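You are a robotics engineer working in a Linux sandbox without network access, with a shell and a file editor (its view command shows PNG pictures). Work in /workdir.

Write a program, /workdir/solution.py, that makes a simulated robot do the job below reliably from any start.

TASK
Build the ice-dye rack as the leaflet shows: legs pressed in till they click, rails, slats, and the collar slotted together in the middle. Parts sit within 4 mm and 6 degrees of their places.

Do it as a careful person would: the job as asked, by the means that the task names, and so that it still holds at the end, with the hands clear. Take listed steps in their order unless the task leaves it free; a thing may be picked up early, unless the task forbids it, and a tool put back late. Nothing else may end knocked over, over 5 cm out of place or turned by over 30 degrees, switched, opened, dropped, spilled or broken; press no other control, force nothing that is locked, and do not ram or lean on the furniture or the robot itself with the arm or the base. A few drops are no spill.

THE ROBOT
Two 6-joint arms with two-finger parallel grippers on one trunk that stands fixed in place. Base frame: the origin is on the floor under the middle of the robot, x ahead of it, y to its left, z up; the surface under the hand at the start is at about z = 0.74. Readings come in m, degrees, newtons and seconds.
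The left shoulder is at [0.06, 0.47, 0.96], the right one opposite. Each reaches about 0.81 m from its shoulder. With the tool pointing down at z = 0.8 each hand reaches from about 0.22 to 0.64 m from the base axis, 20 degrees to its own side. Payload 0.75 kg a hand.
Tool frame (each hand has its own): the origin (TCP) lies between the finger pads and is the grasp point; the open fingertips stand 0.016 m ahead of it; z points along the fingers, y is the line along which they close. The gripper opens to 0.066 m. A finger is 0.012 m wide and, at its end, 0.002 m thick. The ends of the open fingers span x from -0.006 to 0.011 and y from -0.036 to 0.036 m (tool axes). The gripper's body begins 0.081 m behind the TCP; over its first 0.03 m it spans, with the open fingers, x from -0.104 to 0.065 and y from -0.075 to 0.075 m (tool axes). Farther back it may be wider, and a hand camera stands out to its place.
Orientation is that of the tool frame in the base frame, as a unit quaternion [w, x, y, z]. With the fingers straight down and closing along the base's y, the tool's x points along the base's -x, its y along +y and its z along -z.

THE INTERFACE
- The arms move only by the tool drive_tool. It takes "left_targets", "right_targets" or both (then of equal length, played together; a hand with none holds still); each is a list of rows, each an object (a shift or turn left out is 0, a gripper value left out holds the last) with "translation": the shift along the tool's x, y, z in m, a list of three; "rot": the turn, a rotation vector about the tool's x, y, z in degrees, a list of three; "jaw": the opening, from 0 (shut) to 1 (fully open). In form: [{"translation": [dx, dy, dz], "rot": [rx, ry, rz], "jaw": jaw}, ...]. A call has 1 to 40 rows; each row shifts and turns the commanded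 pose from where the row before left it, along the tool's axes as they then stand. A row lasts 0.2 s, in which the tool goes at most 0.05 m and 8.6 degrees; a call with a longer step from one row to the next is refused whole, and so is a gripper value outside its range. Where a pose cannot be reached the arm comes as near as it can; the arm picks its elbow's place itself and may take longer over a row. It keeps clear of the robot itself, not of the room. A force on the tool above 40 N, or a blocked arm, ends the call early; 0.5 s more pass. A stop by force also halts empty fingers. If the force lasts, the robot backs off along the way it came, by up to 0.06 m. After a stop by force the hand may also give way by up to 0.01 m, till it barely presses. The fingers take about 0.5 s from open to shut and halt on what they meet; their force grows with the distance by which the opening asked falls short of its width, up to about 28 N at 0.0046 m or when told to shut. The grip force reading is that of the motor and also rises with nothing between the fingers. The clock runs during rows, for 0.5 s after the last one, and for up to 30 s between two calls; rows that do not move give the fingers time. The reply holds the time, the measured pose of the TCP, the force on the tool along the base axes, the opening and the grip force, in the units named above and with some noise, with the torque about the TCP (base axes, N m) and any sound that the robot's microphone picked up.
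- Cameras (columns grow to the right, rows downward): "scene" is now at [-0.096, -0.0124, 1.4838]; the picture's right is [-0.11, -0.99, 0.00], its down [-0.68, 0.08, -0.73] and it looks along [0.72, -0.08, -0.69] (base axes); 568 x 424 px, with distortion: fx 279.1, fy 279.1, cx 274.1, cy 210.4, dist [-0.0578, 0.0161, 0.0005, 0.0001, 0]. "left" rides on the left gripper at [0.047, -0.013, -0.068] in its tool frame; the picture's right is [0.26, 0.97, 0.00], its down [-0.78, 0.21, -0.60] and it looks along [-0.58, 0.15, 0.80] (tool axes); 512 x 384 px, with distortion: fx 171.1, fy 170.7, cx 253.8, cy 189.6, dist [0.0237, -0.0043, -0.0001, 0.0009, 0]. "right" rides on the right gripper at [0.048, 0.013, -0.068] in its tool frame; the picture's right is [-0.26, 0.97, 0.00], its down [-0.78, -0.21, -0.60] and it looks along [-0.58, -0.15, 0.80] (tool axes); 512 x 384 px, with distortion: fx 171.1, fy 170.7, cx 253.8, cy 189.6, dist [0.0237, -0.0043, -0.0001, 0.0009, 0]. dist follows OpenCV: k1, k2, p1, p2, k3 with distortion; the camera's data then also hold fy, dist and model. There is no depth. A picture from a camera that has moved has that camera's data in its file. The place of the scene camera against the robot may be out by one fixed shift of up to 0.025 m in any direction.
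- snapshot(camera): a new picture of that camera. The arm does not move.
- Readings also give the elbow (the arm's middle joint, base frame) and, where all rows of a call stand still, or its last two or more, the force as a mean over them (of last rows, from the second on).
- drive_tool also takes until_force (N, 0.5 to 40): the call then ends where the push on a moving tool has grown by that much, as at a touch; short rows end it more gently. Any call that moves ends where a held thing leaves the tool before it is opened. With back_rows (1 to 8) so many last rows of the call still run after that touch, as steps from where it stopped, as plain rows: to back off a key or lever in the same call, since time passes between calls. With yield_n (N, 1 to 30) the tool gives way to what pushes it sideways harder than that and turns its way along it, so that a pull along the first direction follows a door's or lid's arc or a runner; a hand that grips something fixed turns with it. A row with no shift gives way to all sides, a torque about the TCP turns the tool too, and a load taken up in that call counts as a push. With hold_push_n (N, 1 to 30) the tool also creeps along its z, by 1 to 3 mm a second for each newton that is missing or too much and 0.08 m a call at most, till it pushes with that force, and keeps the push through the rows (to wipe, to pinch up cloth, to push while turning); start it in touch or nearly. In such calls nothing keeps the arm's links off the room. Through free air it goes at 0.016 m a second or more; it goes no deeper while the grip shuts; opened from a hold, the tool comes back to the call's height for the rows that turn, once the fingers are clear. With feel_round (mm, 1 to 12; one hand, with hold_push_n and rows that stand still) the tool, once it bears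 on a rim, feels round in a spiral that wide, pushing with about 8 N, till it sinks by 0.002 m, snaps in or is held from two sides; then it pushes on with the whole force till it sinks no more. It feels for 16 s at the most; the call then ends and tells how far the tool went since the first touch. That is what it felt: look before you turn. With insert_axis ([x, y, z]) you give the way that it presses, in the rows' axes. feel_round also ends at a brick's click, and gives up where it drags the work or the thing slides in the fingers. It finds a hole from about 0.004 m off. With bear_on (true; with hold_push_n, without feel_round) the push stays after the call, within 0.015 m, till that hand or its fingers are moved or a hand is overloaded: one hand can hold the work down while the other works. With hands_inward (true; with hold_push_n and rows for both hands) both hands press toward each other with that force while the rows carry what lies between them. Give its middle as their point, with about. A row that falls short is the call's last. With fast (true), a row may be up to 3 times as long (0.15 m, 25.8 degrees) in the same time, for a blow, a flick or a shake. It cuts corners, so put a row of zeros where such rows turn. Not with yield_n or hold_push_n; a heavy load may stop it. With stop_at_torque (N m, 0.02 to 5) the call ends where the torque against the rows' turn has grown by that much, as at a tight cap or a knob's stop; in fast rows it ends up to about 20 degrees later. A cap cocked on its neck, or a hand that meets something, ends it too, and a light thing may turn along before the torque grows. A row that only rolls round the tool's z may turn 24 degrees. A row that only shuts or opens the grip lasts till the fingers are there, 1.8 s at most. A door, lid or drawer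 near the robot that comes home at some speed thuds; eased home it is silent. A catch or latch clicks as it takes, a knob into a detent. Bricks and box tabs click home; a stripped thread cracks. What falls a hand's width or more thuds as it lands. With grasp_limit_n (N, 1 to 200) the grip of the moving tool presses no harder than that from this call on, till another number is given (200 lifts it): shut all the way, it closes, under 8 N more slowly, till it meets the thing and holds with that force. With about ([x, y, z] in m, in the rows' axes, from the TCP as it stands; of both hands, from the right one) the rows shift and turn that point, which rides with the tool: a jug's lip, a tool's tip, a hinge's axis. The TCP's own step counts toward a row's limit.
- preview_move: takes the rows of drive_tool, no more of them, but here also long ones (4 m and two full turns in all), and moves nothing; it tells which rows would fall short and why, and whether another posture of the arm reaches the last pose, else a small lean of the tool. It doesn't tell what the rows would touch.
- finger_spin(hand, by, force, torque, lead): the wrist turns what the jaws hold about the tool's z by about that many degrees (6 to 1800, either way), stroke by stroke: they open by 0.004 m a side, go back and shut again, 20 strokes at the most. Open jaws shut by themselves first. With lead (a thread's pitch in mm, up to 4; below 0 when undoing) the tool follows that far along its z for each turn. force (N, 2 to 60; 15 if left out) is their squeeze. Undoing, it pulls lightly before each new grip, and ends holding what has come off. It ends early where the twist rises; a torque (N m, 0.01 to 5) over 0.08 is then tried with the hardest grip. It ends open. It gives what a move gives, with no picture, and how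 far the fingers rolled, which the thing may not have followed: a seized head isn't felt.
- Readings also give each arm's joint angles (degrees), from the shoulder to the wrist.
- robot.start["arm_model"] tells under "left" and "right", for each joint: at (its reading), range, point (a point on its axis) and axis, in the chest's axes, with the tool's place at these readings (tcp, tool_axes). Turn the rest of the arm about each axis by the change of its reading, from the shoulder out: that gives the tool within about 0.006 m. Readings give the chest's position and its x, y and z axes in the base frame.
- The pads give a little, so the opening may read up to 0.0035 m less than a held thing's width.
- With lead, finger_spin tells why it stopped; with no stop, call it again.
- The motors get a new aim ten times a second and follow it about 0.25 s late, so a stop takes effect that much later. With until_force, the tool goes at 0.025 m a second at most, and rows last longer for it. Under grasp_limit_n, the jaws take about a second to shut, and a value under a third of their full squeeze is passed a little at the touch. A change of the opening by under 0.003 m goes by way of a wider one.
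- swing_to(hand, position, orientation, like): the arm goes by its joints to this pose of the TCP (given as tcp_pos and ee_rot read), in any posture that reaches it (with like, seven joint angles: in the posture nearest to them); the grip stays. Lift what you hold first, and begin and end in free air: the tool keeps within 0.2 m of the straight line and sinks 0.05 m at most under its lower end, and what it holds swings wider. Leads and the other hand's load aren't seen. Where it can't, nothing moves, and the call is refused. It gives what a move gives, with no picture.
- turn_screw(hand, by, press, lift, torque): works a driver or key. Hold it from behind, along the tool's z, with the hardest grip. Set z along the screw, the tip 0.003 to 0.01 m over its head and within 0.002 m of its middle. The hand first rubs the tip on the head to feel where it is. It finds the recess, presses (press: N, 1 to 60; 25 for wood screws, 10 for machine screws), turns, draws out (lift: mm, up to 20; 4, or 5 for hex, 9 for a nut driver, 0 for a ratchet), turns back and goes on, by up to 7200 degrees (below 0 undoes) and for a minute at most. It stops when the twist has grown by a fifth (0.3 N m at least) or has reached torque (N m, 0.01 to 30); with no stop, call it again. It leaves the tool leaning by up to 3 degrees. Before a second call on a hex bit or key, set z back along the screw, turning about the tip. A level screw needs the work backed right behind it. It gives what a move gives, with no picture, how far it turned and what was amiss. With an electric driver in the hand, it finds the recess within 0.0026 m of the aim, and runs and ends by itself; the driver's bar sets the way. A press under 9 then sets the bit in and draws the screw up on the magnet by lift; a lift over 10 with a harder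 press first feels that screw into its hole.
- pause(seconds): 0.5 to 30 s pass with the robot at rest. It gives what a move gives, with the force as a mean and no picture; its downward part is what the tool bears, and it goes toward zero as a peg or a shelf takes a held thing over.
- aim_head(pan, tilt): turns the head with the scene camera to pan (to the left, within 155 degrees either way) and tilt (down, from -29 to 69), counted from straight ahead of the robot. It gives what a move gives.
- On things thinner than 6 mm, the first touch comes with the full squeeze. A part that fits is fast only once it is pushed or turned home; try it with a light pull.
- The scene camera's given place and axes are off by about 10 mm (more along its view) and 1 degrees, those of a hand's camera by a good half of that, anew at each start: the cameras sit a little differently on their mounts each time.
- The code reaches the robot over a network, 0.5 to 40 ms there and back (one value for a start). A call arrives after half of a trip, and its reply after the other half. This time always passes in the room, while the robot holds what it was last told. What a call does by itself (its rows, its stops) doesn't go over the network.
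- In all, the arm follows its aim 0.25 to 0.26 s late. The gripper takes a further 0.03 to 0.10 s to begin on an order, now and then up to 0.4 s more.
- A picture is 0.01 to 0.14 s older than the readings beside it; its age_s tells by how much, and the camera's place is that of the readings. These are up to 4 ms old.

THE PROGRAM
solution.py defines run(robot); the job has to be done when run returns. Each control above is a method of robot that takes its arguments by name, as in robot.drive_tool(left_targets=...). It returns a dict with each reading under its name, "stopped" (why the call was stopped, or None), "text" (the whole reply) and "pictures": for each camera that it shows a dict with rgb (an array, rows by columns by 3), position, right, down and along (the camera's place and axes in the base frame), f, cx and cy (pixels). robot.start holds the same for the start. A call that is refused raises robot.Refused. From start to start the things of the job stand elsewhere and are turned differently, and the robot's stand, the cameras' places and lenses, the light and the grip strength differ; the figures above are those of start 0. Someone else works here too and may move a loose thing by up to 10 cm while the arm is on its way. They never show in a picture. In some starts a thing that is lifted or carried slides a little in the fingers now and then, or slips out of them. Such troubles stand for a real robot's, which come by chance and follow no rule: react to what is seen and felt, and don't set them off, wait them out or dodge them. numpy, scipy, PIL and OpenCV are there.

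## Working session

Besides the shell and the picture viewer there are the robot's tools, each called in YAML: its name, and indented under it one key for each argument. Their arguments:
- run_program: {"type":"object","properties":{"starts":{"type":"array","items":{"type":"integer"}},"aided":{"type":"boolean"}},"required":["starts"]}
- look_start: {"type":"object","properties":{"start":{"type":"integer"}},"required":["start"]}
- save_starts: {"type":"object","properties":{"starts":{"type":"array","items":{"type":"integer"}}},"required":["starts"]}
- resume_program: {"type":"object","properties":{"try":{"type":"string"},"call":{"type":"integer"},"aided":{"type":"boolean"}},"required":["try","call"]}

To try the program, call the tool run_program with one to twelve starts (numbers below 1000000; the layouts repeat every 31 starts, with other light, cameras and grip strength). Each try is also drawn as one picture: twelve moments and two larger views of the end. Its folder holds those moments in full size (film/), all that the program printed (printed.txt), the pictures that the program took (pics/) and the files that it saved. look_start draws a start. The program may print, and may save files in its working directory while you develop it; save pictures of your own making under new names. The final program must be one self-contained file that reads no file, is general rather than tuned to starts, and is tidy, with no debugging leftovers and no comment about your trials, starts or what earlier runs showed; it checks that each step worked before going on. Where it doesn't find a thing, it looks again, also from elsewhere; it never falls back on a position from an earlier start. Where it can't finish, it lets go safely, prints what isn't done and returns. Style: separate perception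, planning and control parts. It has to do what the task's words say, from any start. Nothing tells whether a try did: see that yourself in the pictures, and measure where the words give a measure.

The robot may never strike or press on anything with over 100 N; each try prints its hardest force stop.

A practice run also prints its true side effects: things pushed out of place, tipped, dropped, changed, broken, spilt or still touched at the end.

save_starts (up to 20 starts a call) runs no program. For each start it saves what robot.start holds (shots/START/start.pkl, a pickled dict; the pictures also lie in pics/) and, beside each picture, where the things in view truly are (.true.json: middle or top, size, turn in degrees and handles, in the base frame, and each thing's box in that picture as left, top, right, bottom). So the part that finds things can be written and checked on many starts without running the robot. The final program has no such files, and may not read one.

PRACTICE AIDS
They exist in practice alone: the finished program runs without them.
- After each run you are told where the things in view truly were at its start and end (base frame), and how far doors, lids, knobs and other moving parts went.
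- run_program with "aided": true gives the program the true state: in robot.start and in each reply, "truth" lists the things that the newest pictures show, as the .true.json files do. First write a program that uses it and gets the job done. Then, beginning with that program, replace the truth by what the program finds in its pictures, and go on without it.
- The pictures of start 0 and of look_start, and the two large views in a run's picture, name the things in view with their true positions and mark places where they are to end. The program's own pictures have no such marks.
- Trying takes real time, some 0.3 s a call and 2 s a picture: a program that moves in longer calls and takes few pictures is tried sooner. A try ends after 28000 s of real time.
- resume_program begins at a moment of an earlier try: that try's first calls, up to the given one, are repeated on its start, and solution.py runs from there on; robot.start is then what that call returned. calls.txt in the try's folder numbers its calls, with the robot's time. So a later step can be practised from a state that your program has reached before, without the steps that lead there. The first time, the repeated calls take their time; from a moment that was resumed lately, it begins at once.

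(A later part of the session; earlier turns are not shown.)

```bash
cd /workdir; cat src/f_sight.py
```

```text
# ======================================================================================
# Perception, part 3: matching the models to a picture, and finding parts afresh
# ======================================================================================
QUARTER_X, QUARTER_Y = rot(EX * math.pi / 2), rot(EY * math.pi / 2)
RESTING = {
    'leg': [np.eye(3), QUARTER_Y, QUARTER_Y.T],
    'slat': [np.eye(3)],
    'rail': [np.eye(3), QUARTER_X, QUARTER_X.T, QUARTER_X @ QUARTER_X],
    'long wall': [np.eye(3), QUARTER_X, QUARTER_X.T, QUARTER_X @ QUARTER_X],
    'short wall': [np.eye(3), QUARTER_X, QUARTER_X.T, QUARTER_X @ QUARTER_X],
    'pan': [np.eye(3)],
    'board': [np.eye(3)]}
PASS_MARK = {'green': 0.6, 'blue': 0.62, 'orange': 0.62, 'white': 0.55, 'dark': 0.58, 'plain': 0.5, 'grey': 0.4}
FIND_MARK = {'green': (0.7, 0.5), 'blue': (0.7, 0.5), 'orange': (0.68, 0.5), 'white': (0.88, 0.88), 'dark': (0.7, 0.65),
             'plain': (0.58, 0.4), 'grey': (0.45, 0.3)}


class Match:
    """A shape fitted to a picture's edges, starting from the pose T with covariance S."""

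    def __init__(self, view, shape, T, S, blockers=(), covered=True):
        self.view, self.shape, self.covered = view, shape, covered
        self.blockers = view.in_front(shape, T, blockers)
        self.pose, self.score, self.good = T, 0.0, False
        edges = self._edges(T)
        self.seen, self.size = edges.rim.sum() / max(edges.possible, 1), edges.weight.clip(0, 1)[edges.rim].sum()
        if self.size < 12:
            return
        root, total = square_root(S), np.zeros(6)
        motion = image_motion(view.picture, view.camera, apply(view.inward @ T, edges.local), T[:3, 3])
        blur = math.sqrt(np.mean((np.einsum('ni,nij->nj', edges.normal, motion) @ root) ** 2) * 6)
        if blur > 1.6:
            total = best_overlay([edges], [motion], root, view.rng)
            edges = None
        for reach in (4, 3, 2, 2):
            self.pose = nudged(T, total)
            edges = edges or self._edges(self.pose)
            if edges.count < 10:
                return
            step, moved = self._refine(edges, reach if blur > 0.8 else 2, root, total)
            total, self.edges, edges = total + step, edges, None
            if moved < 0.35:
                break
        self.pose = nudged(T, total)
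        self.surprise = norm(np.linalg.lstsq(root, total, rcond=1e-4)[0])
        self.good = self.score > PASS_MARK[shape.colour] and self.balance > 0.3

    def _edges(self, T):
        return Edges(self.view.picture, self.shape, self.view.inward @ T, self.blockers,
                     self.view.cover if self.covered else None)

    def _refine(self, edges, reach, root, total):
        """Robust least squares for a nudge and a swelling of the outline; returns the nudge and its size in pixels."""
        offsets, quality = edges.search(reach)
        arms = edges.local @ self.pose[:3, :3].T
        pull = edges.gradient(apply(self.view.inward @ self.pose, edges.local)) @ self.view.camera[:3, :3].T
        J = np.c_[pull, cross(arms, pull), edges.rim]
        prior = np.zeros((7, 7))
        prior[:6, :6], prior[6, 6] = root @ root.T, 0.2 ** 2
        start, step = np.r_[total, 0], np.zeros(7)
        trust = edges.weight * quality / 0.5 ** 2 / max(1.0, edges.weight.sum() / 150)
        for width in (reach * 0.8, reach * 0.5, 0.8, 0.6):
            weight = trust / (1 + ((offsets - J @ step) / width) ** 2) ** 2
            information = J.T @ (J * weight[:, None])
            step = np.linalg.solve(np.eye(7) + prior @ information, prior @ (J.T @ (weight * offsets)) - start)
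        rest = offsets - J @ step
        gradient = J.T @ (weight * rest) + information[:, 6] * step[6]
        share = information[:6, 6] / (information[6, 6] + 1 / prior[6, 6])
        self.information = information[:6, :6] - np.outer(share, information[6, :6])
        self.pull = gradient[:6] - share * gradient[6]
        hits = (np.abs(rest) < 0.9) * ramp(quality, 0.1, 0.35)
        worth = edges.weight.clip(0, 1) * np.where(edges.rim, 1, 0.3)
        self.score = float(hits @ worth / (worth.sum() + 3))
        ways = edges.normal[edges.rim] * np.sqrt(worth[edges.rim])[:, None]
        met, every = ways.T @ (ways * hits[edges.rim, None]) + 2 * np.eye(2), ways.T @ ways + 2 * np.eye(2)
        self.balance = float(np.linalg.eigvals(np.linalg.solve(every, met)).real.min())
        return step[:6], float(np.abs(J[:, :6] @ step[:6]).max())


class View:
    """One picture, taken by the camera called name, at work on the belief."""

    def __init__(self, belief, name, data):
        self.belief, self.name, self.picture = belief, name, Picture(data)
        self.rng = np.random.default_rng(int(self.picture.rgb[::40, ::40].sum()))
        self.matches = {}
        self._aim()
        if name in HANDS:
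            belief.age(name)
            self._fit_fingers()
        self._mask_robot()

    def _located(self):
        return self.belief.camera(self.name, self.picture.given)

    def _aim(self):
        self.camera = self._located()[0]
        self.inward = inv(self.camera)

    def _expect(self, thing):
        T, J = self.belief.relative(self.belief.locate(thing), self._located())
        return T, J @ self.belief.P @ J.T

    def _fuse(self, thing, T, information, pull, floor):
        """Takes in a measured pose of thing; floor is the covariance that no picture gets below."""
        turn = both(self.camera[:3, :3]).T
        soften = np.linalg.inv(np.eye(6) + information @ floor)

        def predict():
            camera = self._located()
            placed, J = self.belief.relative(self.belief.locate(thing), camera)
            return inv(camera[0]) @ placed, both(camera[0][:3, :3]).T @ J

        self.belief.fuse(predict, self.inward @ T, turn @ soften @ information @ turn.T, turn @ soften @ pull)
        self._aim()

    def _accept(self, thing, match):
        reach = norm(match.pose[:3, 3] - self.camera[:3, 3])
        floor = spread(2.0, 0.3) if match.shape.colour == 'grey' else spread(0.12 + 0.8 * reach, 0.1)
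        self._fuse(thing, match.pose, match.information, match.pull, floor)

    def _fit_fingers(self):
        """The open fingers' outline tells how the camera sits on the hand."""
        self._aim()
        T, S = self._expect(self.name)
        if self.belief.gap[self.name] > 0.025 and np.trace(S[:3, :3]) > (0.25 * MM) ** 2:
            for _ in range(3):
                match = Match(self, make_fingers(round(self.belief.gap[self.name] / MM, 1)), T, S, covered=False)
                if match.good and match.score > 0.7:
                    return self._accept(self.name, match)

    def _mask_robot(self):
        """cover masks what the robot may hide; busy adds the other hand's fingers, which hide things only behind them."""
        belief, picture = self.belief, self.picture
        cover, busy = np.zeros((2, picture.height, picture.width), np.uint8)
        cube = np.array(list(itertools.product((-1, 1), repeat=3)))
        self.hands = []
        for hand in HANDS:
            tool, gap = belief.pose(hand), round(belief.gap[hand] / MM)
            if hand == self.name:
                for hull in make_fingers(gap).hulls:
                    picture.paint(cover, apply(self.inward @ tool, hull))
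                continue
            self.hands.append((make_gripper(gap), tool))
            blur = min(0.02, 1.5 * math.sqrt(np.trace(self._expect(hand)[1][:3, :3]) / 3))
            for hull in make_gripper(gap).hulls:
                picture.paint(busy, apply(self.inward, (apply(tool, hull)[:, None] + cube * blur).reshape(-1, 3)))
            joints = belief.arms[hand].chain(belief.q[hand] + belief.error(hand)[Arm.OFFSETS])[2]
            for a, b in ((joints[1] - EZ * 0.12, joints[1]), joints[1:3], joints[2:4]):
                picture.paint(cover, apply(self.inward, np.vstack([a + cube * (0.035 + blur), b + cube * (0.035 + blur)])))
        self.cover = cv2.dilate(cover, np.ones((7, 7), np.uint8)) > 0
        self.busy = self.cover | (busy > 0)

    def in_front(self, shape, T, others):
        """Those of the others, in the camera's frame, that may hide a part of the shape at T."""
        eye, near = self.camera[:3, 3], []
        reach = norm(T[:3, 3] - eye)
        for other, placed in others:
            along = np.clip((placed[:3, 3] - eye) @ (T[:3, 3] - eye) / reach ** 2, 0, 1)
            if norm(eye + along * (T[:3, 3] - eye) - placed[:3, 3]) < other.radius + shape.radius:
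                near.append((other, self.inward @ placed))
        return near

    def _blockers(self, part):
        belief = self.belief
        return self.hands + [(p.shape, belief.pose(p)) for p in belief.parts
                             if p is not part and p is not belief.board and not p.lost]

    def _near(self, part):
        point = apply(self.inward, self.belief.pose(part)[:3, 3])
        return self.name == 'scene' or (norm(point) < 0.32 + part.shape.radius and point[2] > -part.shape.radius)

    def align(self):
        """While a hand's camera is still far off, lays all known parts onto the picture together."""
        belief = self.belief
        parts = [p for p in belief.parts[1:] if not p.lost and p.parent not in HANDS and self._near(p)]
        for _ in range(2):
            T, S = self._expect(belief.pan)
            sets = [(Edges(self.picture, p.shape, self.inward @ belief.pose(p), cover=self.busy), belief.pose(p)) for p in parts]
            sets = [(edges, placed) for edges, placed in sets if edges.rim.sum() > 12]
            if not sets:
                return
            motions = [image_motion(self.picture, self.camera, apply(self.inward @ placed, edges.local), T[:3, 3])
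                       for edges, placed in sets]
            if np.median((np.concatenate(motions) @ square_root(S)).std(2)) * math.sqrt(6) < 4:
                return
            found = nudged(T, best_overlay([edges for edges, _ in sets], motions, square_root(S), self.rng, 5000))
            self._fuse(belief.pan, found, np.linalg.inv(0.12 * S + spread(1, 0.3)), np.zeros(6), np.zeros((6, 6)))

    def track(self, parts):
        """Refits known parts. One that should show but doesn't is looked for close by, and else counts as lost."""
        belief = self.belief
        for part in parts:
            if part.local is None or not self._near(part):
                continue
            T, S = self._expect(part)
            match = Match(self, part.shape, T, S, self._blockers(part))
            if match.size < 12:
                continue
            fixed = part is belief.board
            if not fixed and (not match.good or match.surprise > 5.5):
                moved = belief.wander(part)
                wider = Match(self, part.shape, T, S + moved, self._blockers(part))
                if wider.good and wider.score > match.score + 0.1 * match.good:
                    belief.loosen(part, moved)
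                    match = wider
            self.matches[part] = match
            loose = part.parent is None and part.seat is None and len(RESTING[part.kind]) > 1
            if loose and self.name != 'scene' and match.seen > 0.6 and match.score < 0.82:
                other = self._other_posture(part, match)
                if other:
                    self._adopt(part, other)
                    continue
            close = self.name != 'scene' and norm(T[:3, 3] - self.camera[:3, 3]) < 0.2 + part.shape.radius
            if match.good:
                self._accept(part, match)
                part.lost = False
                part.sightings += int(match.seen > 0.4)
            elif match.seen > 0.45 and not fixed and (close or match.score < 0.3):
                part.lost = True

    def detect(self, kind):
        """Looks for the lost parts of a kind anywhere in the picture."""
        belief, tried = self.belief, []
        while any(part.lost for part in belief.of_kind(kind)):
            best, (evidence, free) = None, self._evidence(kind)
            for centre, yaw in self._seeds(kind, evidence, free, tried):
                tried.append(centre)
                matches = [self._try(kind, T) for T in self._postures(kind, centre, yaw)]
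                best = max((m for m in matches if self._credible(m, evidence * free) and self._on_table(kind, m.pose[:3, 3])),
                           key=lambda m: m.rank, default=None)
                if best:
                    break
            if best is None:
                return
            lost = [part for part in belief.of_kind(kind) if part.lost]
            self._adopt(min(lost, key=lambda p: 0.15 if p.local is None else norm(belief.pose(p)[:3, 3] - best.pose[:3, 3])), best)

    def _adopt(self, part, match):
        """Starts a part afresh from a find; only its resting height and level count as known beforehand."""
        upright_leg = part.kind == 'leg' and match.start[2, 2] > 0.9
        self.belief.put(part, match.start, match.doubt + spread(np.array([150, 150, 0]), EZ * 20 * (not upright_leg)))
        self._accept(part, match)
        part.lost, part.sightings, part.seat, self.matches[part] = False, 1, None, match

    def _other_posture(self, part, tracked):
        """A fresh fit of the part, resting on any side, if that is clearly better than the tracked fit."""
        T = self.belief.pose(part)
        long_axis = T[:3, 0] if part.kind != 'leg' else T[:3, 2] if abs(T[2, 2]) < 0.7 else T[:3, 3] - self.camera[:3, 3]
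        postures = self._postures(part.kind, T[:3, 3], math.atan2(long_axis[1], long_axis[0]))
        matches = [self._try(part.kind, other, part) for other in postures]
        best = max((m for m in matches if m.good and m.seen > 0.6), key=lambda m: m.rank, default=None)
        if best and best.score > FIND_MARK[part.shape.colour][0] and best.rank > self._rank(tracked) + 0.04:
            return best

    def _rank(self, match):
        """A fit's score, with favour for upright postures that grows as the picture gets coarser."""
        coarse = norm(match.pose[:3, 3] - self.camera[:3, 3]) / self.picture.focal[0] / MM
        return match.score + (0.02 + 0.04 * coarse) * (match.pose[2, 2] > 0.9) + 0.1 * math.log(min(match.size + 1, 60))

    def _try(self, kind, T, part=None):
        heading = rot(EZ * yaw_of(T))
        if kind in ('board', 'pan'):
            doubt = spread(np.array([10, 10, 0.3]), np.array([0.03, 0.03, 2.5]))
        elif kind == 'leg' and T[2, 2] > 0.9:
            doubt = spread(np.array([7, 7, 5]), np.array([0.7, 0.7, 0.1]))
        elif kind == 'leg':
            doubt = spread(np.array([4, 7, 8]), np.array([12, 5, 0.1]), T[:3, :3])
        else:
            doubt = spread(np.array([10, 7, 5]), np.array([4, 2.5, 4]), heading)
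        J = lever(T[:3, 3] - self.camera[:3, 3]) @ self._located()[1]
        match = Match(self, SHAPES[kind], T, doubt + J @ self.belief.P @ J.T, self._blockers(part))
        match.start, match.doubt, match.rank = T, doubt, self._rank(match)
        return match

    def _credible(self, match, evidence):
        """Whether a new find is clear, has the right colour inside, and leaves room for what is known already."""
        score, balance = FIND_MARK[match.shape.colour]
        if not match.good or match.seen < 0.6 or match.score < score or match.balance < balance:
            return False
        edges = match.edges
        inside = sample(evidence, (edges.uv - 1.4 * edges.normal)[edges.rim])
        return (match.shape.colour == 'plain' or inside.mean() > 0.55) and all(
            distance(match.shape, match.pose, p.shape, self.belief.pose(p)) > -3.5 * MM
            for p in self.belief.parts if not p.lost and p.shape is match.shape)

    def _on_table(self, kind, points):
        """Whether points lie where a part of that kind can be: on the table, and not behind the leaflet."""
        if self.belief.board.lost:
            return np.ones(np.shape(points)[:-1], bool)
        x, y, _ = np.moveaxis(apply(inv(self.belief.pose(self.belief.board)), points), -1, 0)
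        if kind == 'pan':
            return (np.abs(x) < 0.12) & (np.abs(y) < 0.3)
        return (x > -0.205) & (x < np.where(np.abs(y) < 0.21, 0.205, 0.3)) & (y > -0.58) & (y < 0.53)

    def _postures(self, kind, centre, yaw):
        """The ways in which a part may rest where the line of sight through centre meets its support."""
        eye, belief = self.camera[:3, 3], self.belief
        supports = [BOARD_TOP if kind in ('board', 'pan') else BOARD_TOP - 2 * MM]
        for part in belief.parts:
            if part.seat is not None and not part.lost and part.kind in ('rail', 'slat', 'long wall'):
                top = belief.pose(part)[2, 3] + part.shape.half[2]
                spot = eye + (centre - eye) * (top + 0.01 - eye[2]) / (centre[2] - eye[2])
                if norm(spot[:2] - belief.pose(belief.pan)[:2, 3]) < 0.15 and min(abs(top - z) for z in supports) > 0.01:
                    supports.append(top)
        for support, R in itertools.product(supports, RESTING[kind]):
            height = support + np.abs(R[2]) @ SHAPES[kind].half * (kind != 'board')
            yield pose(eye + (centre - eye) * (height - eye[2]) / (centre[2] - eye[2]), rot(EZ * yaw) @ R)

    def _evidence(self, kind):
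        """For each pixel, how much it looks like a part of that kind, and whether it is still unaccounted for."""
        picture, belief, colour = self.picture, self.belief, SHAPES[kind].colour
        taken = self.busy.astype(np.uint8)
        size = 2 * round(picture.focal[0] * 0.016 / max(0.06, self.camera[2, 3] - BOARD_TOP)) + 3
        if colour in picture.maps:
            evidence = picture.maps[colour]
        elif colour == 'plain':
            board = np.zeros_like(taken)
            if not belief.board.lost:
                picture.paint(board, apply(self.inward @ belief.pose(belief.board), belief.board.shape.hulls[0]))
            ground = picture.level[(board > 0) & (picture.neutral > 0.5)]
            evidence = ramp(picture.level - (np.median(ground) if len(ground) else 9), 0.02, 0.2) * picture.neutral
        elif colour == 'dark':
            hat = cv2.morphologyEx(picture.level, cv2.MORPH_BLACKHAT, np.ones((size, size), np.uint8))
            evidence = ramp(hat, 0.25, 0.6) * ramp(np.median(picture.level[~self.busy]) - picture.level, 0.55, 0.9)
            evidence *= 1 - np.maximum(picture.maps['blue'], picture.maps['green'])
        else:
            hat = cv2.morphologyEx(picture.level, cv2.MORPH_TOPHAT, np.ones((size, size), np.uint8))
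            ground = cv2.medianBlur((picture.level * 45).clip(0, 255).astype(np.uint8), min(4 * size + 1, 99)) / 45
            evidence = ramp(np.minimum(hat, picture.level - ground), 0.04, 0.18) * picture.neutral
        for part in belief.parts:
            if not part.lost and (part.kind == kind or (part.kind, kind) == ('pan', 'slat')):
                for hull in part.shape.hulls[:-1] if part is belief.pan else part.shape.hulls:
                    picture.paint(taken, apply(self.inward @ belief.pose(part), hull))
        return evidence.astype(np.float32), cv2.dilate(taken, np.ones((3, 3), np.uint8)) == 0

    def _seeds(self, kind, evidence, free, tried):
        """Places and headings at which a view from above shows a bar of the part's size, best first."""
        large = kind in ('board', 'pan')
        cell, level = (0.005 if large else 0.003), (BOARD_TOP if kind == 'board' else BOARD_TOP + 0.013)
        xs, ys = np.arange(0.15, 0.85, cell), np.arange(-0.75, 0.75, cell)
        grid = np.stack(np.broadcast_arrays(xs[None], ys[:, None], level), -1)
        points = apply(self.inward, grid)
        uv = self.picture.project(points)
        valid = self.picture.inside(uv) & (points[..., 2] > 0.03) & (sample(free.astype(np.float32), uv) > 0.5)
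        if self.name != 'scene':
            valid &= np.linalg.norm(points, axis=2) < (0.6 if large else 0.42)
        top, valid = sample(evidence, uv) * valid, valid.astype(np.float32)
        best, heading = np.zeros(top.shape, np.float32), np.zeros(top.shape)
        for yaw in np.arange(-12, 13, 3) * DEG if kind == 'board' else np.arange(0, 180, 15 if kind == 'leg' else 5) * DEG:
            inner, outer = bar_kernels(kind, round(yaw, 4), cell)
            means = [cv2.filter2D(top, -1, k, borderType=cv2.BORDER_CONSTANT) for k in (inner, outer)]
            if large:
                shown = [cv2.filter2D(valid, -1, k, borderType=cv2.BORDER_CONSTANT) for k in (inner, outer)]
                response = (means[0] / (shown[0] + 1e-3) - means[1] / (shown[1] + 1e-3)) * shown[0] * (np.minimum(*shown) > 0.4)
            else:
                response = means[0] - 0.7 * means[1]
            heading[response > best] = yaw
            best = np.maximum(best, response)
        best *= self._on_table(kind, grid)
        for centre in tried:
            best[np.linalg.norm(grid - centre, axis=2) < 0.012] = 0
        for _ in range(7):
            index = np.unravel_index(best.argmax(), best.shape)
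            if best[index] < (0.03 if large else 0.16):
                return
            yield grid[index], heading[index]
            offset = (grid - grid[index]) @ rot(EZ * heading[index])
            best[(np.abs(offset[..., 0]) < 0.6 * SHAPES[kind].half.max()) & (np.abs(offset[..., 1]) < 0.016)] = 0


@functools.lru_cache(maxsize=None)
def bar_kernels(kind, yaw, cell):
    """Averaging kernels for the inside of a part seen from above and for a band around it."""
    length, width, band = {'board': (170, 410, 20), 'pan': (135, 100, 15), 'leg': (26, 8, 10), 'slat': (90, 6, 10)}.get(
        kind, (SHAPES[kind].half[0] / MM, 12, 0))
    steps = np.arange(-1.0, 1.001, 1 / math.ceil(math.hypot(length + 20, width + 20) * MM / cell))
    x, y = np.meshgrid(*[steps * (len(steps) // 2) * cell / MM] * 2)
    along, across = np.abs(x * math.cos(yaw) + y * math.sin(yaw)), np.abs(y * math.cos(yaw) - x * math.sin(yaw))
    outside = np.maximum(along - length, across - width)
    inner = ramp(outside, 1.5, -1.5) * (outside > -max(20, 2 * band))
    outer = (outside > 3) & (along < length + max(band, 12) + 3) & (across < width + band + 3 * (band > 0))
    return [(k / k.sum()).astype(np.float32) for k in (inner, outer)]
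```

```bash
cd /workdir; cat src/g_plan.py src/h_control.py
```

```text
# ======================================================================================
# Planning, part 1: where the parts belong, and the ways to hold them
# ======================================================================================
class Seat:
    """A part's place in the pan's frame. The part is free above the height entry and guided below the height guided."""

    def __init__(self, kind, x, y, z, yaw, entry, guided):
        self.kind, self.T = kind, flat_pose(x * MM, y * MM, z * MM, yaw * DEG)
        self.entry, self.guided = entry * MM, guided * MM


def leaflet_steps():
    """The seats, step by step as the leaflet shows them."""
    return [[Seat('leg', x, y, 23.5, 0, 19.4, 16) for x in (-105, 105) for y in (-68, 68)],
            [Seat('rail', 0, y, 54.7, 0, 12.3, 9) for y in (-68, 68)],
            [Seat('slat', 36 * k, 0, 63.7, 90, 8, 4) for k in range(-2, 3)],
            [Seat('long wall', 0, y, 89.7, 0, 0, 0) for y in (-46, 46)],
            [Seat('short wall', x, 0, 89.7, 90, 40, 3) for x in (-66, 66)]]


@functools.lru_cache(maxsize=None)
def symmetries(kind):
    """The turns that leave a part looking the same."""
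    return np.array([flat_pose(0, 0, 0, a * DEG) for a in range(0, 360, 15 if kind == 'leg' else 180)])


class Grasp:
    """The tool's pose T in a part's frame, the direction it comes from, and the width between the fingers."""

    def __init__(self, T, approach, width, cost=0.0):
        self.T, self.approach, self.width, self.cost = T, approach, width, cost


def grasp_family(approach, closing, width, depth, sites):
    """Grasps through each site at several leans, with the fingertips' lowest corner depth mm beyond the site."""
    upright = np.array([cross(closing, approach), closing, approach]).T
    for site, lean in itertools.product(sites, np.arange(-45, 46, 15) * DEG):
        R = upright @ rot(EY * lean)
        advance = (depth - 8 * abs(math.sin(lean))) / math.cos(lean)
        origin = np.array(site) + R @ (-2, 0, advance - 16)
        off_centre = norm(np.array(site) - approach * (site @ approach)) / 70
        yield Grasp(pose(origin * MM, R), approach, width, 0.6 * (lean / (45 * DEG)) ** 2 + 0.7 * off_centre ** 2)


@functools.lru_cache(maxsize=None)
def grasps_for(kind):
    """Every grasp of a kind of part, for each side that it may rest on."""
    def along(places, z=0.0):
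        return [np.array([x, 0, z]) for x in sorted({sign * x for x in places for sign in (1, -1)})]

    families = {
        'leg': [(-EZ, EY, 18, 13, [EZ * 8]), (EX, EY, 18, 6.5, [EZ * z for z in (-24, -12, 0, 12)])],
        'slat': [(-EZ, EY, 12, 4, along((0, 20, 40, 52)))],
        'rail': [(-EZ, EY, 18, 4, along((0, 18, 36, 54, 72), -4)), (EZ, EY, 18, 6, along((18, 54))),
                 (EY, EZ, 22, 6, along((18, 54)))],
        'long wall': [(-EZ, EY, 10, 10, along((0, 20, 40), 8)), (EZ, EY, 10, 10, along((0, 45), -8)),
                      (EY, EZ, 40, 3, along((0, 22, 44)))],
        'short wall': [(-EZ, EY, 10, 8, along((0, 15, 30, 58), 10)), (EZ, EY, 10, 10, along((0, 25), -8)),
                       (EY, EZ, 40, 3, along((0, 24)))],
        'pan': [(-EZ, EY, 2.4, 6, [np.array([x, 98.6, 4]) for x in (-60, -30, 0, 30, 60)]),
                (-EZ, EX, 2.4, 6, [np.array([133.5, y, 4]) for y in (-30, 0, 30)])]}
    return [grasp for family in families[kind] for grasp in grasp_family(*family)]


# ======================================================================================
# Planning, part 2: reach, clearance, and the choice of hands and grasps
# ======================================================================================
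HOVER = 45 * MM
HANDOVER_COST = 3.0
OPENINGS = ((22, 0.0), (11, 0.3))


class Way:
    """One way for a hand to hold a part at a pose: the grasp, the symmetry it is turned by, the room around it."""

    def __init__(self, hand, grasp, symmetry, cost, opening=0.0):
        self.hand, self.grasp, self.symmetry, self.cost, self.opening = hand, grasp, symmetry, cost, opening

    def tool(self, T):
        return T @ self.symmetry @ self.grasp.T

    def backed_off(self, T, gap):
        return shifted(self.tool(T), -gap * (T @ self.symmetry)[:3, :3] @ self.grasp.approach)


class Spot:
    """All ways for one hand to hold a part that rests at T. Clearance is worked out only when asked for."""

    def __init__(self, planner, hand, part, T, grasps, lift=0.01):
        self.planner, self.hand, self.part, self.T, self.grasps = planner, hand, part, T, grasps
        self.turns = symmetries(part.kind)
        frames = T @ self.turns
        tools = frames[None] @ np.array([g.T for g in grasps])[:, None]
        raised = tools + pose(EZ * lift) - np.eye(4)
        down = np.array([g.approach for g in grasps]) @ frames[:, 2, :3].T
        self.costs = np.maximum(planner.strain(hand, tools), planner.strain(hand, raised))
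        self.costs[(down > -0.85) | (np.abs(tools[..., 2, 1]) > (0.14 if part.kind == 'leg' else 0.5))] = np.inf
        self.bounds, self.known = self.costs.min(1), {}

    def best(self, index):
        """The cheapest clear way with that grasp, or None."""
        if index not in self.known:
            best, grasp = None, self.grasps[index]
            for turn in np.argsort(self.costs[index]):
                cost = self.costs[index, turn]
                if not cost < (best.cost if best else np.inf):
                    break
                way = Way(self.hand, grasp, self.turns[turn], cost)
                for extra, price in OPENINGS:
                    room = self.planner.room(way.tool(self.T), min(66, grasp.width + extra), self.part)
                    total = cost + price + 1.5 * ramp(room, 8 * MM, 1.5 * MM)
                    if room > 1.5 * MM and total < (best.cost if best else np.inf):
                        best = Way(self.hand, grasp, self.turns[turn], total, min(66, grasp.width + extra))
                    if room > 8 * MM:
                        break
            self.known[index] = best
        return self.known[index]


class Held:
    """Stands in for a Spot once the part is in the hand: there is just the one grasp."""

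    def __init__(self, hand, grasp):
        self.hand, self.grasps, self.bounds = hand, [grasp], np.zeros(1)

    def best(self, index):
        return Way(self.hand, self.grasps[index], np.eye(4), 0.0)


class Plan:
    """Pick by one way and place by another; with a handover, the part meets the taker at the pose meeting."""

    def __init__(self, cost, pick, place, taker=None, meeting=None):
        self.cost, self.pick, self.place, self.taker, self.meeting = cost, pick, place, taker, meeting


class Planner:
    SPINE = np.array([[0.002, 0, 0.008, 1], [0, 0, -0.03, 1], [0, 0, -0.105, 1], [0, 0, -0.2, 1]])
    GIRTH = np.array([0.008, 0.026, 0.07, 0.045])

    def __init__(self, belief):
        self.belief = belief

    def strain(self, hand, tools):
        """How awkward tool poses are for an arm; infinite where it can't take them."""
        arm = self.belief.arms[hand]
        q = arm.rough_reading(tools, self.belief.error(hand))
        outward = np.sin(q[..., 1] + arm.UPPER_LEAN) * np.sin(q[..., 0]) * arm.links[0] * np.sign(arm.shoulder[1])
        cost = (ramp(q[..., 2], 62 * DEG, 31 * DEG) ** 2 + ramp(q[..., 4], 35 * DEG, 18 * DEG)
                + 0.3 * (q[..., 3] / math.pi) ** 2 + 0.3 * (q[..., 5] / math.pi) ** 4
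                + (hand == 'left') * 3 * ramp(outward, -0.02, 0.02))
        inside = ((q > arm.limits[:, 0] + 6 * DEG) & (q < arm.limits[:, 1] - 6 * DEG)).all(-1)
        return np.where(inside & (q[..., 2] > 31 * DEG) & (q[..., 4] > 18 * DEG), cost, np.inf)

    def gap_to_things(self, shape, T, without, beyond):
        """The gap between a shape and everything on the table; the table and the board count a little farther."""
        belief = self.belief
        lowest = float((shape.wire @ T[2, :3]).min() + T[2, 3])
        gap = min(beyond, lowest - TABLE + 6 * MM)
        for part in belief.parts:
            if part.lost or part in without or part.parent in HANDS:
                continue
            placed = belief.pose(part)
            if part is belief.board:
                gap = min(gap, distance(shape, T, LEAFLET, placed, beyond + 0.01) - 0.01)
            if lowest - (part.shape.corners @ placed[2, :3]).max() - placed[2, 3] < beyond:
                gap = min(gap, distance(shape, T, part.shape, placed, beyond) + 6 * MM * (part is belief.board))
        return gap

    def room(self, tool, opening, part):
        return self.gap_to_things(make_gripper(round(opening)), tool, [part], 9 * MM)

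    def spots(self, part, T):
        return [Spot(self, hand, part, T, grasps_for(part.kind)) for hand in HANDS]

    def transfer(self, part, sources, goal, lift):
        """The cheapest plan that takes the part from one of the sources to the pose goal, or None."""
        best = Plan(np.inf, None, None)
        for source in sources:
            target = Spot(self, source.hand, part, goal, source.grasps, lift)
            bounds = source.bounds + target.bounds + [g.cost for g in source.grasps]
            for index in np.argsort(bounds):
                if not bounds[index] < best.cost:
                    break
                place = target.best(index)
                pick = place and source.best(index)
                if pick and pick.cost + place.cost + pick.grasp.cost < best.cost:
                    best = Plan(pick.cost + place.cost + pick.grasp.cost, pick, place)
        if best.cost > HANDOVER_COST and part.kind != 'pan':
            for source in sources:
                target = Spot(self, OTHER[source.hand], part, goal, grasps_for(part.kind), lift)
                best = self._by_handover(part, source, target, best)
        return best if best.pick else None

    def _by_handover(self, part, source, target, best):
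        givers, takers = np.flatnonzero(np.isfinite(source.bounds)), np.flatnonzero(np.isfinite(target.bounds))
        if not len(givers) or not len(takers):
            return best
        turns = symmetries(part.kind)
        a = (np.array([source.grasps[i].T for i in givers]) @ self.SPINE.T)[:, :3]
        b = (turns[None] @ np.array([target.grasps[i].T for i in takers])[:, None] @ self.SPINE.T)[..., :3, :]
        apart = np.linalg.norm(a[:, None, None, :, :, None] - b[None, :, :, :, None, :], axis=3)
        apart = (apart - self.GIRTH[:, None] - self.GIRTH).min((-1, -2))
        prices = [np.array([spot.bounds[i] + spot.grasps[i].cost for i in rows]) for spot, rows in ((source, givers), (target, takers))]
        bounds = HANDOVER_COST + prices[0][:, None, None] + prices[1][None, :, None] + 1.5 * ramp(apart, 0.04, 0.0)
        bounds[apart < -0.006] = np.inf
        checks = 0
        for flat in np.argsort(bounds, axis=None):
            i, j, k = np.unravel_index(flat, bounds.shape)
            if not bounds[i, j, k] < best.cost or checks > 250:
                break
            pick = source.best(givers[i])
            place = pick and target.best(takers[j])
            if not place:
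                continue
            cost = bounds[i, j, k] + pick.cost - source.bounds[givers[i]] + place.cost - target.bounds[takers[j]]
            taker = Way(target.hand, place.grasp, turns[k], 0.0, place.grasp.width + 20)
            if cost < best.cost:
                checks += 1
                price, meeting = self._meeting(part, pick, taker)
                if cost + price < best.cost:
                    best = Plan(cost + price, pick, place, taker, meeting)
        return best

    def _meeting(self, part, giver, taker):
        """The price and the pose of the best place in the air at which both hands can hold the part."""
        held, coming = giver.grasp.T, taker.tool(np.eye(4))
        side = unit(held[:3, 2] - coming[:3, 2]) * (-1 if giver.hand == 'left' else 1)
        common = held[:3, 2] + coming[:3, 2]
        common = unit(common if norm(common) > 0.05 else cross(side, held[:3, 1] + 0.01))
        if norm(cross(side, common)) < 0.9:
            return np.inf, None
        frame = np.array([cross(side, -common), side, -common])
        poses = np.array([pose((x, 0, 0.97), rot(EY * -pitch * DEG) @ frame) for x in (0.34, 0.4) for pitch in (0, 25, 50, 75)])
        backed = taker.backed_off(np.eye(4), HOVER)
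        costs = self.strain(giver.hand, poses @ held) + np.maximum(*(self.strain(taker.hand, poses @ T) for T in (coming, backed)))
        if not np.isfinite(costs.min()):
            return np.inf, None
        shapes = make_gripper(round(giver.grasp.width + 20)), make_gripper(round(taker.opening))
        leaving = shifted(held, -HOVER / 2 * giver.grasp.approach)
        gap = min(distance(shapes[0], A, shapes[1], B, 0.03)
                  for A, B in ((held, coming), (held, blend(coming, backed, 0.5)), (leaving, coming)))
        return (np.inf if gap < 7 * MM else costs.min() + 1.5 * ramp(gap, 0.025, 0.007)), poses[costs.argmin()]

    def route(self, hand, q_goal):
        """Joint readings that lead a hand and its load to q_goal, raised at the shoulder as far as needed."""
        belief = self.belief
        arm, q_now, error = belief.arms[hand], belief.q[hand], belief.error(hand)
        bodies = [(make_gripper(2 * round(belief.gap[hand] / MM / 2)), np.eye(4))]
        bodies += [(part.shape, part.local) for part in belief.parts if part.parent == hand and not part.lost]
        other = make_gripper(66), belief.pose(OTHER[hand])
        count = int(np.clip(np.abs(q_goal - q_now).max() / (6 * DEG), 3, 16))
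        best = np.inf, None
        for lift in np.array([0, 3, 6, 10, 14, 19, 25]) * DEG:
            corners = [q_now - lift * np.eye(6)[1], q_goal - lift * np.eye(6)[1]]
            cost = lift / DEG * 0.01
            for q in np.linspace(*corners, count + 1)[1:-1]:
                tool = arm.true_pose(q, error)[0]
                gap = min(min(self.gap_to_things(shape, tool @ T, [], 0.03), distance(shape, tool @ T, *other, 0.03))
                          for shape, T in bodies)
                cost += ramp(gap, 0.028, -0.01) ** 2 * 5
                if cost > best[0]:
                    break
            best = min(best, (cost, corners * int(lift > 0) + [q_goal]), key=lambda item: item[0])
            if best[0] < lift / DEG * 0.01 + 0.03:
                break
        return best[1]


# ======================================================================================
# Control: soft joints, with friction fed forward and the rest corrected from the readings
# ======================================================================================
FULL_OPENING = 66.0


class Motion:
    """Drives the hands to true poses. Openings are in mm."""
    LAG_MIDDLE = np.array([0, -0.6, 0.1, 0, -0.1, 0]) * DEG
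    LAG_SWING = np.array([0.1, 1.4, 0.35, 0.25, 0.25, 0.25]) * DEG

    def __init__(self, robot, belief):
        self.robot, self.belief, self.reply = robot, belief, robot.start
        self.aim = {hand: read_pose(robot.start, hand) for hand in HANDS}
        self.goal = dict(belief.q)
        self.side = {hand: np.zeros(6) for hand in HANDS}
        self.trim = {hand: np.zeros(6) for hand in HANDS}

    def _rows_to(self, hand, T):
        """Rows that take the commanded pose to T."""
        start, rows = self.aim[hand], []
        span = difference(T, start)
        count = max(1, math.ceil(max(norm(span[:3]) / 0.048, norm(span[3:]) / (8.4 * DEG))))
        for i in range(count):
            reached = blend(start, T, (i + 1) / count)
            step, self.aim[hand] = inv(self.aim[hand]) @ reached, reached
            rows.append({'translation': step[:3, 3].tolist(), 'rot': (rotvec(step[:3, :3]) / DEG).tolist()})
        return rows

    def _rows_along(self, hand, path, pace):
        """Rows through a list of joint readings, at about pace metres a row."""
        arm, rows = self.belief.arms[hand], []
        for q in path:
            poses = [arm.forward(between) for between in np.linspace(self.goal[hand], q, 4)]
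            spans = [difference(b, a) for a, b in zip(poses, poses[1:])]
            count = max(1, math.ceil(3 * max(max(norm(s[:3]) / pace, norm(s[3:]) / (7.5 * DEG)) for s in spans)))
            for between in np.linspace(self.goal[hand], q, count + 1)[1:]:
                self.side[hand] = (self.side[hand] + (between - self.goal[hand]) / (0.5 * DEG)).clip(-1, 1)
                self.goal[hand] = between
                lag = self.LAG_MIDDLE + self.LAG_SWING * self.side[hand] + self.trim[hand]
                rows += self._rows_to(hand, arm.forward(between + lag))
        return rows

    def send(self, rows, **options):
        """Plays each hand's rows; tells whether they ran to their end."""
        count = max(map(len, rows.values()))
        for first in range(0, count, 40):
            targets = {hand + '_targets': (own + [{}] * count)[first:min(count, first + 40)] for hand, own in rows.items()}
            self.reply = self.robot.drive_tool(**targets, **options)
            self.belief.read(self.reply)
            if self.reply['stopped']:
                for hand in rows:
                    self.restart(hand)
                return False
        return True

    def restart(self, hand):
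        """After a stop, the command is taken to stand where the hand is."""
        self.aim[hand], self.goal[hand] = read_pose(self.reply, hand), self.belief.q[hand]
        self.trim[hand] = np.zeros(6)

    def follow(self, paths, opening=None, rest=1, pace=0.04):
        """Takes one hand or both through lists of joint readings."""
        rows = {hand: self._rows_along(hand, path, pace) + [{}] * rest for hand, path in paths.items()}
        if opening is not None:
            for own in rows.values():
                own[len(own) // 2] = dict(own[len(own) // 2], jaw=min(1.0, opening / FULL_OPENING))
        return self.send(rows)

    def joints(self, hand, T):
        return self.belief.arms[hand].reading_for(T, self.belief.error(hand))

    def line(self, hand, T, opening=None, rest=0, pace=0.015):
        """A straight move."""
        start = self.belief.arms[hand].true_pose(self.goal[hand], self.belief.error(hand))[0]
        count = max(1, math.ceil(norm(T[:3, 3] - start[:3, 3]) / pace))
        path = [self.joints(hand, blend(start, T, (i + 1) / count)) for i in range(count)]
        return self.follow({hand: path}, opening, rest)

    def steer(self, hand, T, gain=0.5, rest=0):
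        """A short move that also makes up for what the joints missed of the last one."""
        self.trim[hand] = (self.trim[hand] + gain * (self.goal[hand] - self.belief.q[hand])).clip(-1.2 * DEG, 1.2 * DEG)
        return self.line(hand, T, rest=rest)

    def forget_trim(self, hand):
        self.trim[hand] = np.zeros(6)

    def grip(self, hand, opening):
        """Sets the fingers and returns the opening that they reach."""
        self.send({hand: [{'jaw': min(1.0, opening / FULL_OPENING)}]})
        return self.belief.gap[hand] / MM

    def rest(self, hand, rows=1):
        return self.send({hand: [{}] * rows})

    def heard(self, word):
        return word in self.reply['text'].lower()
```

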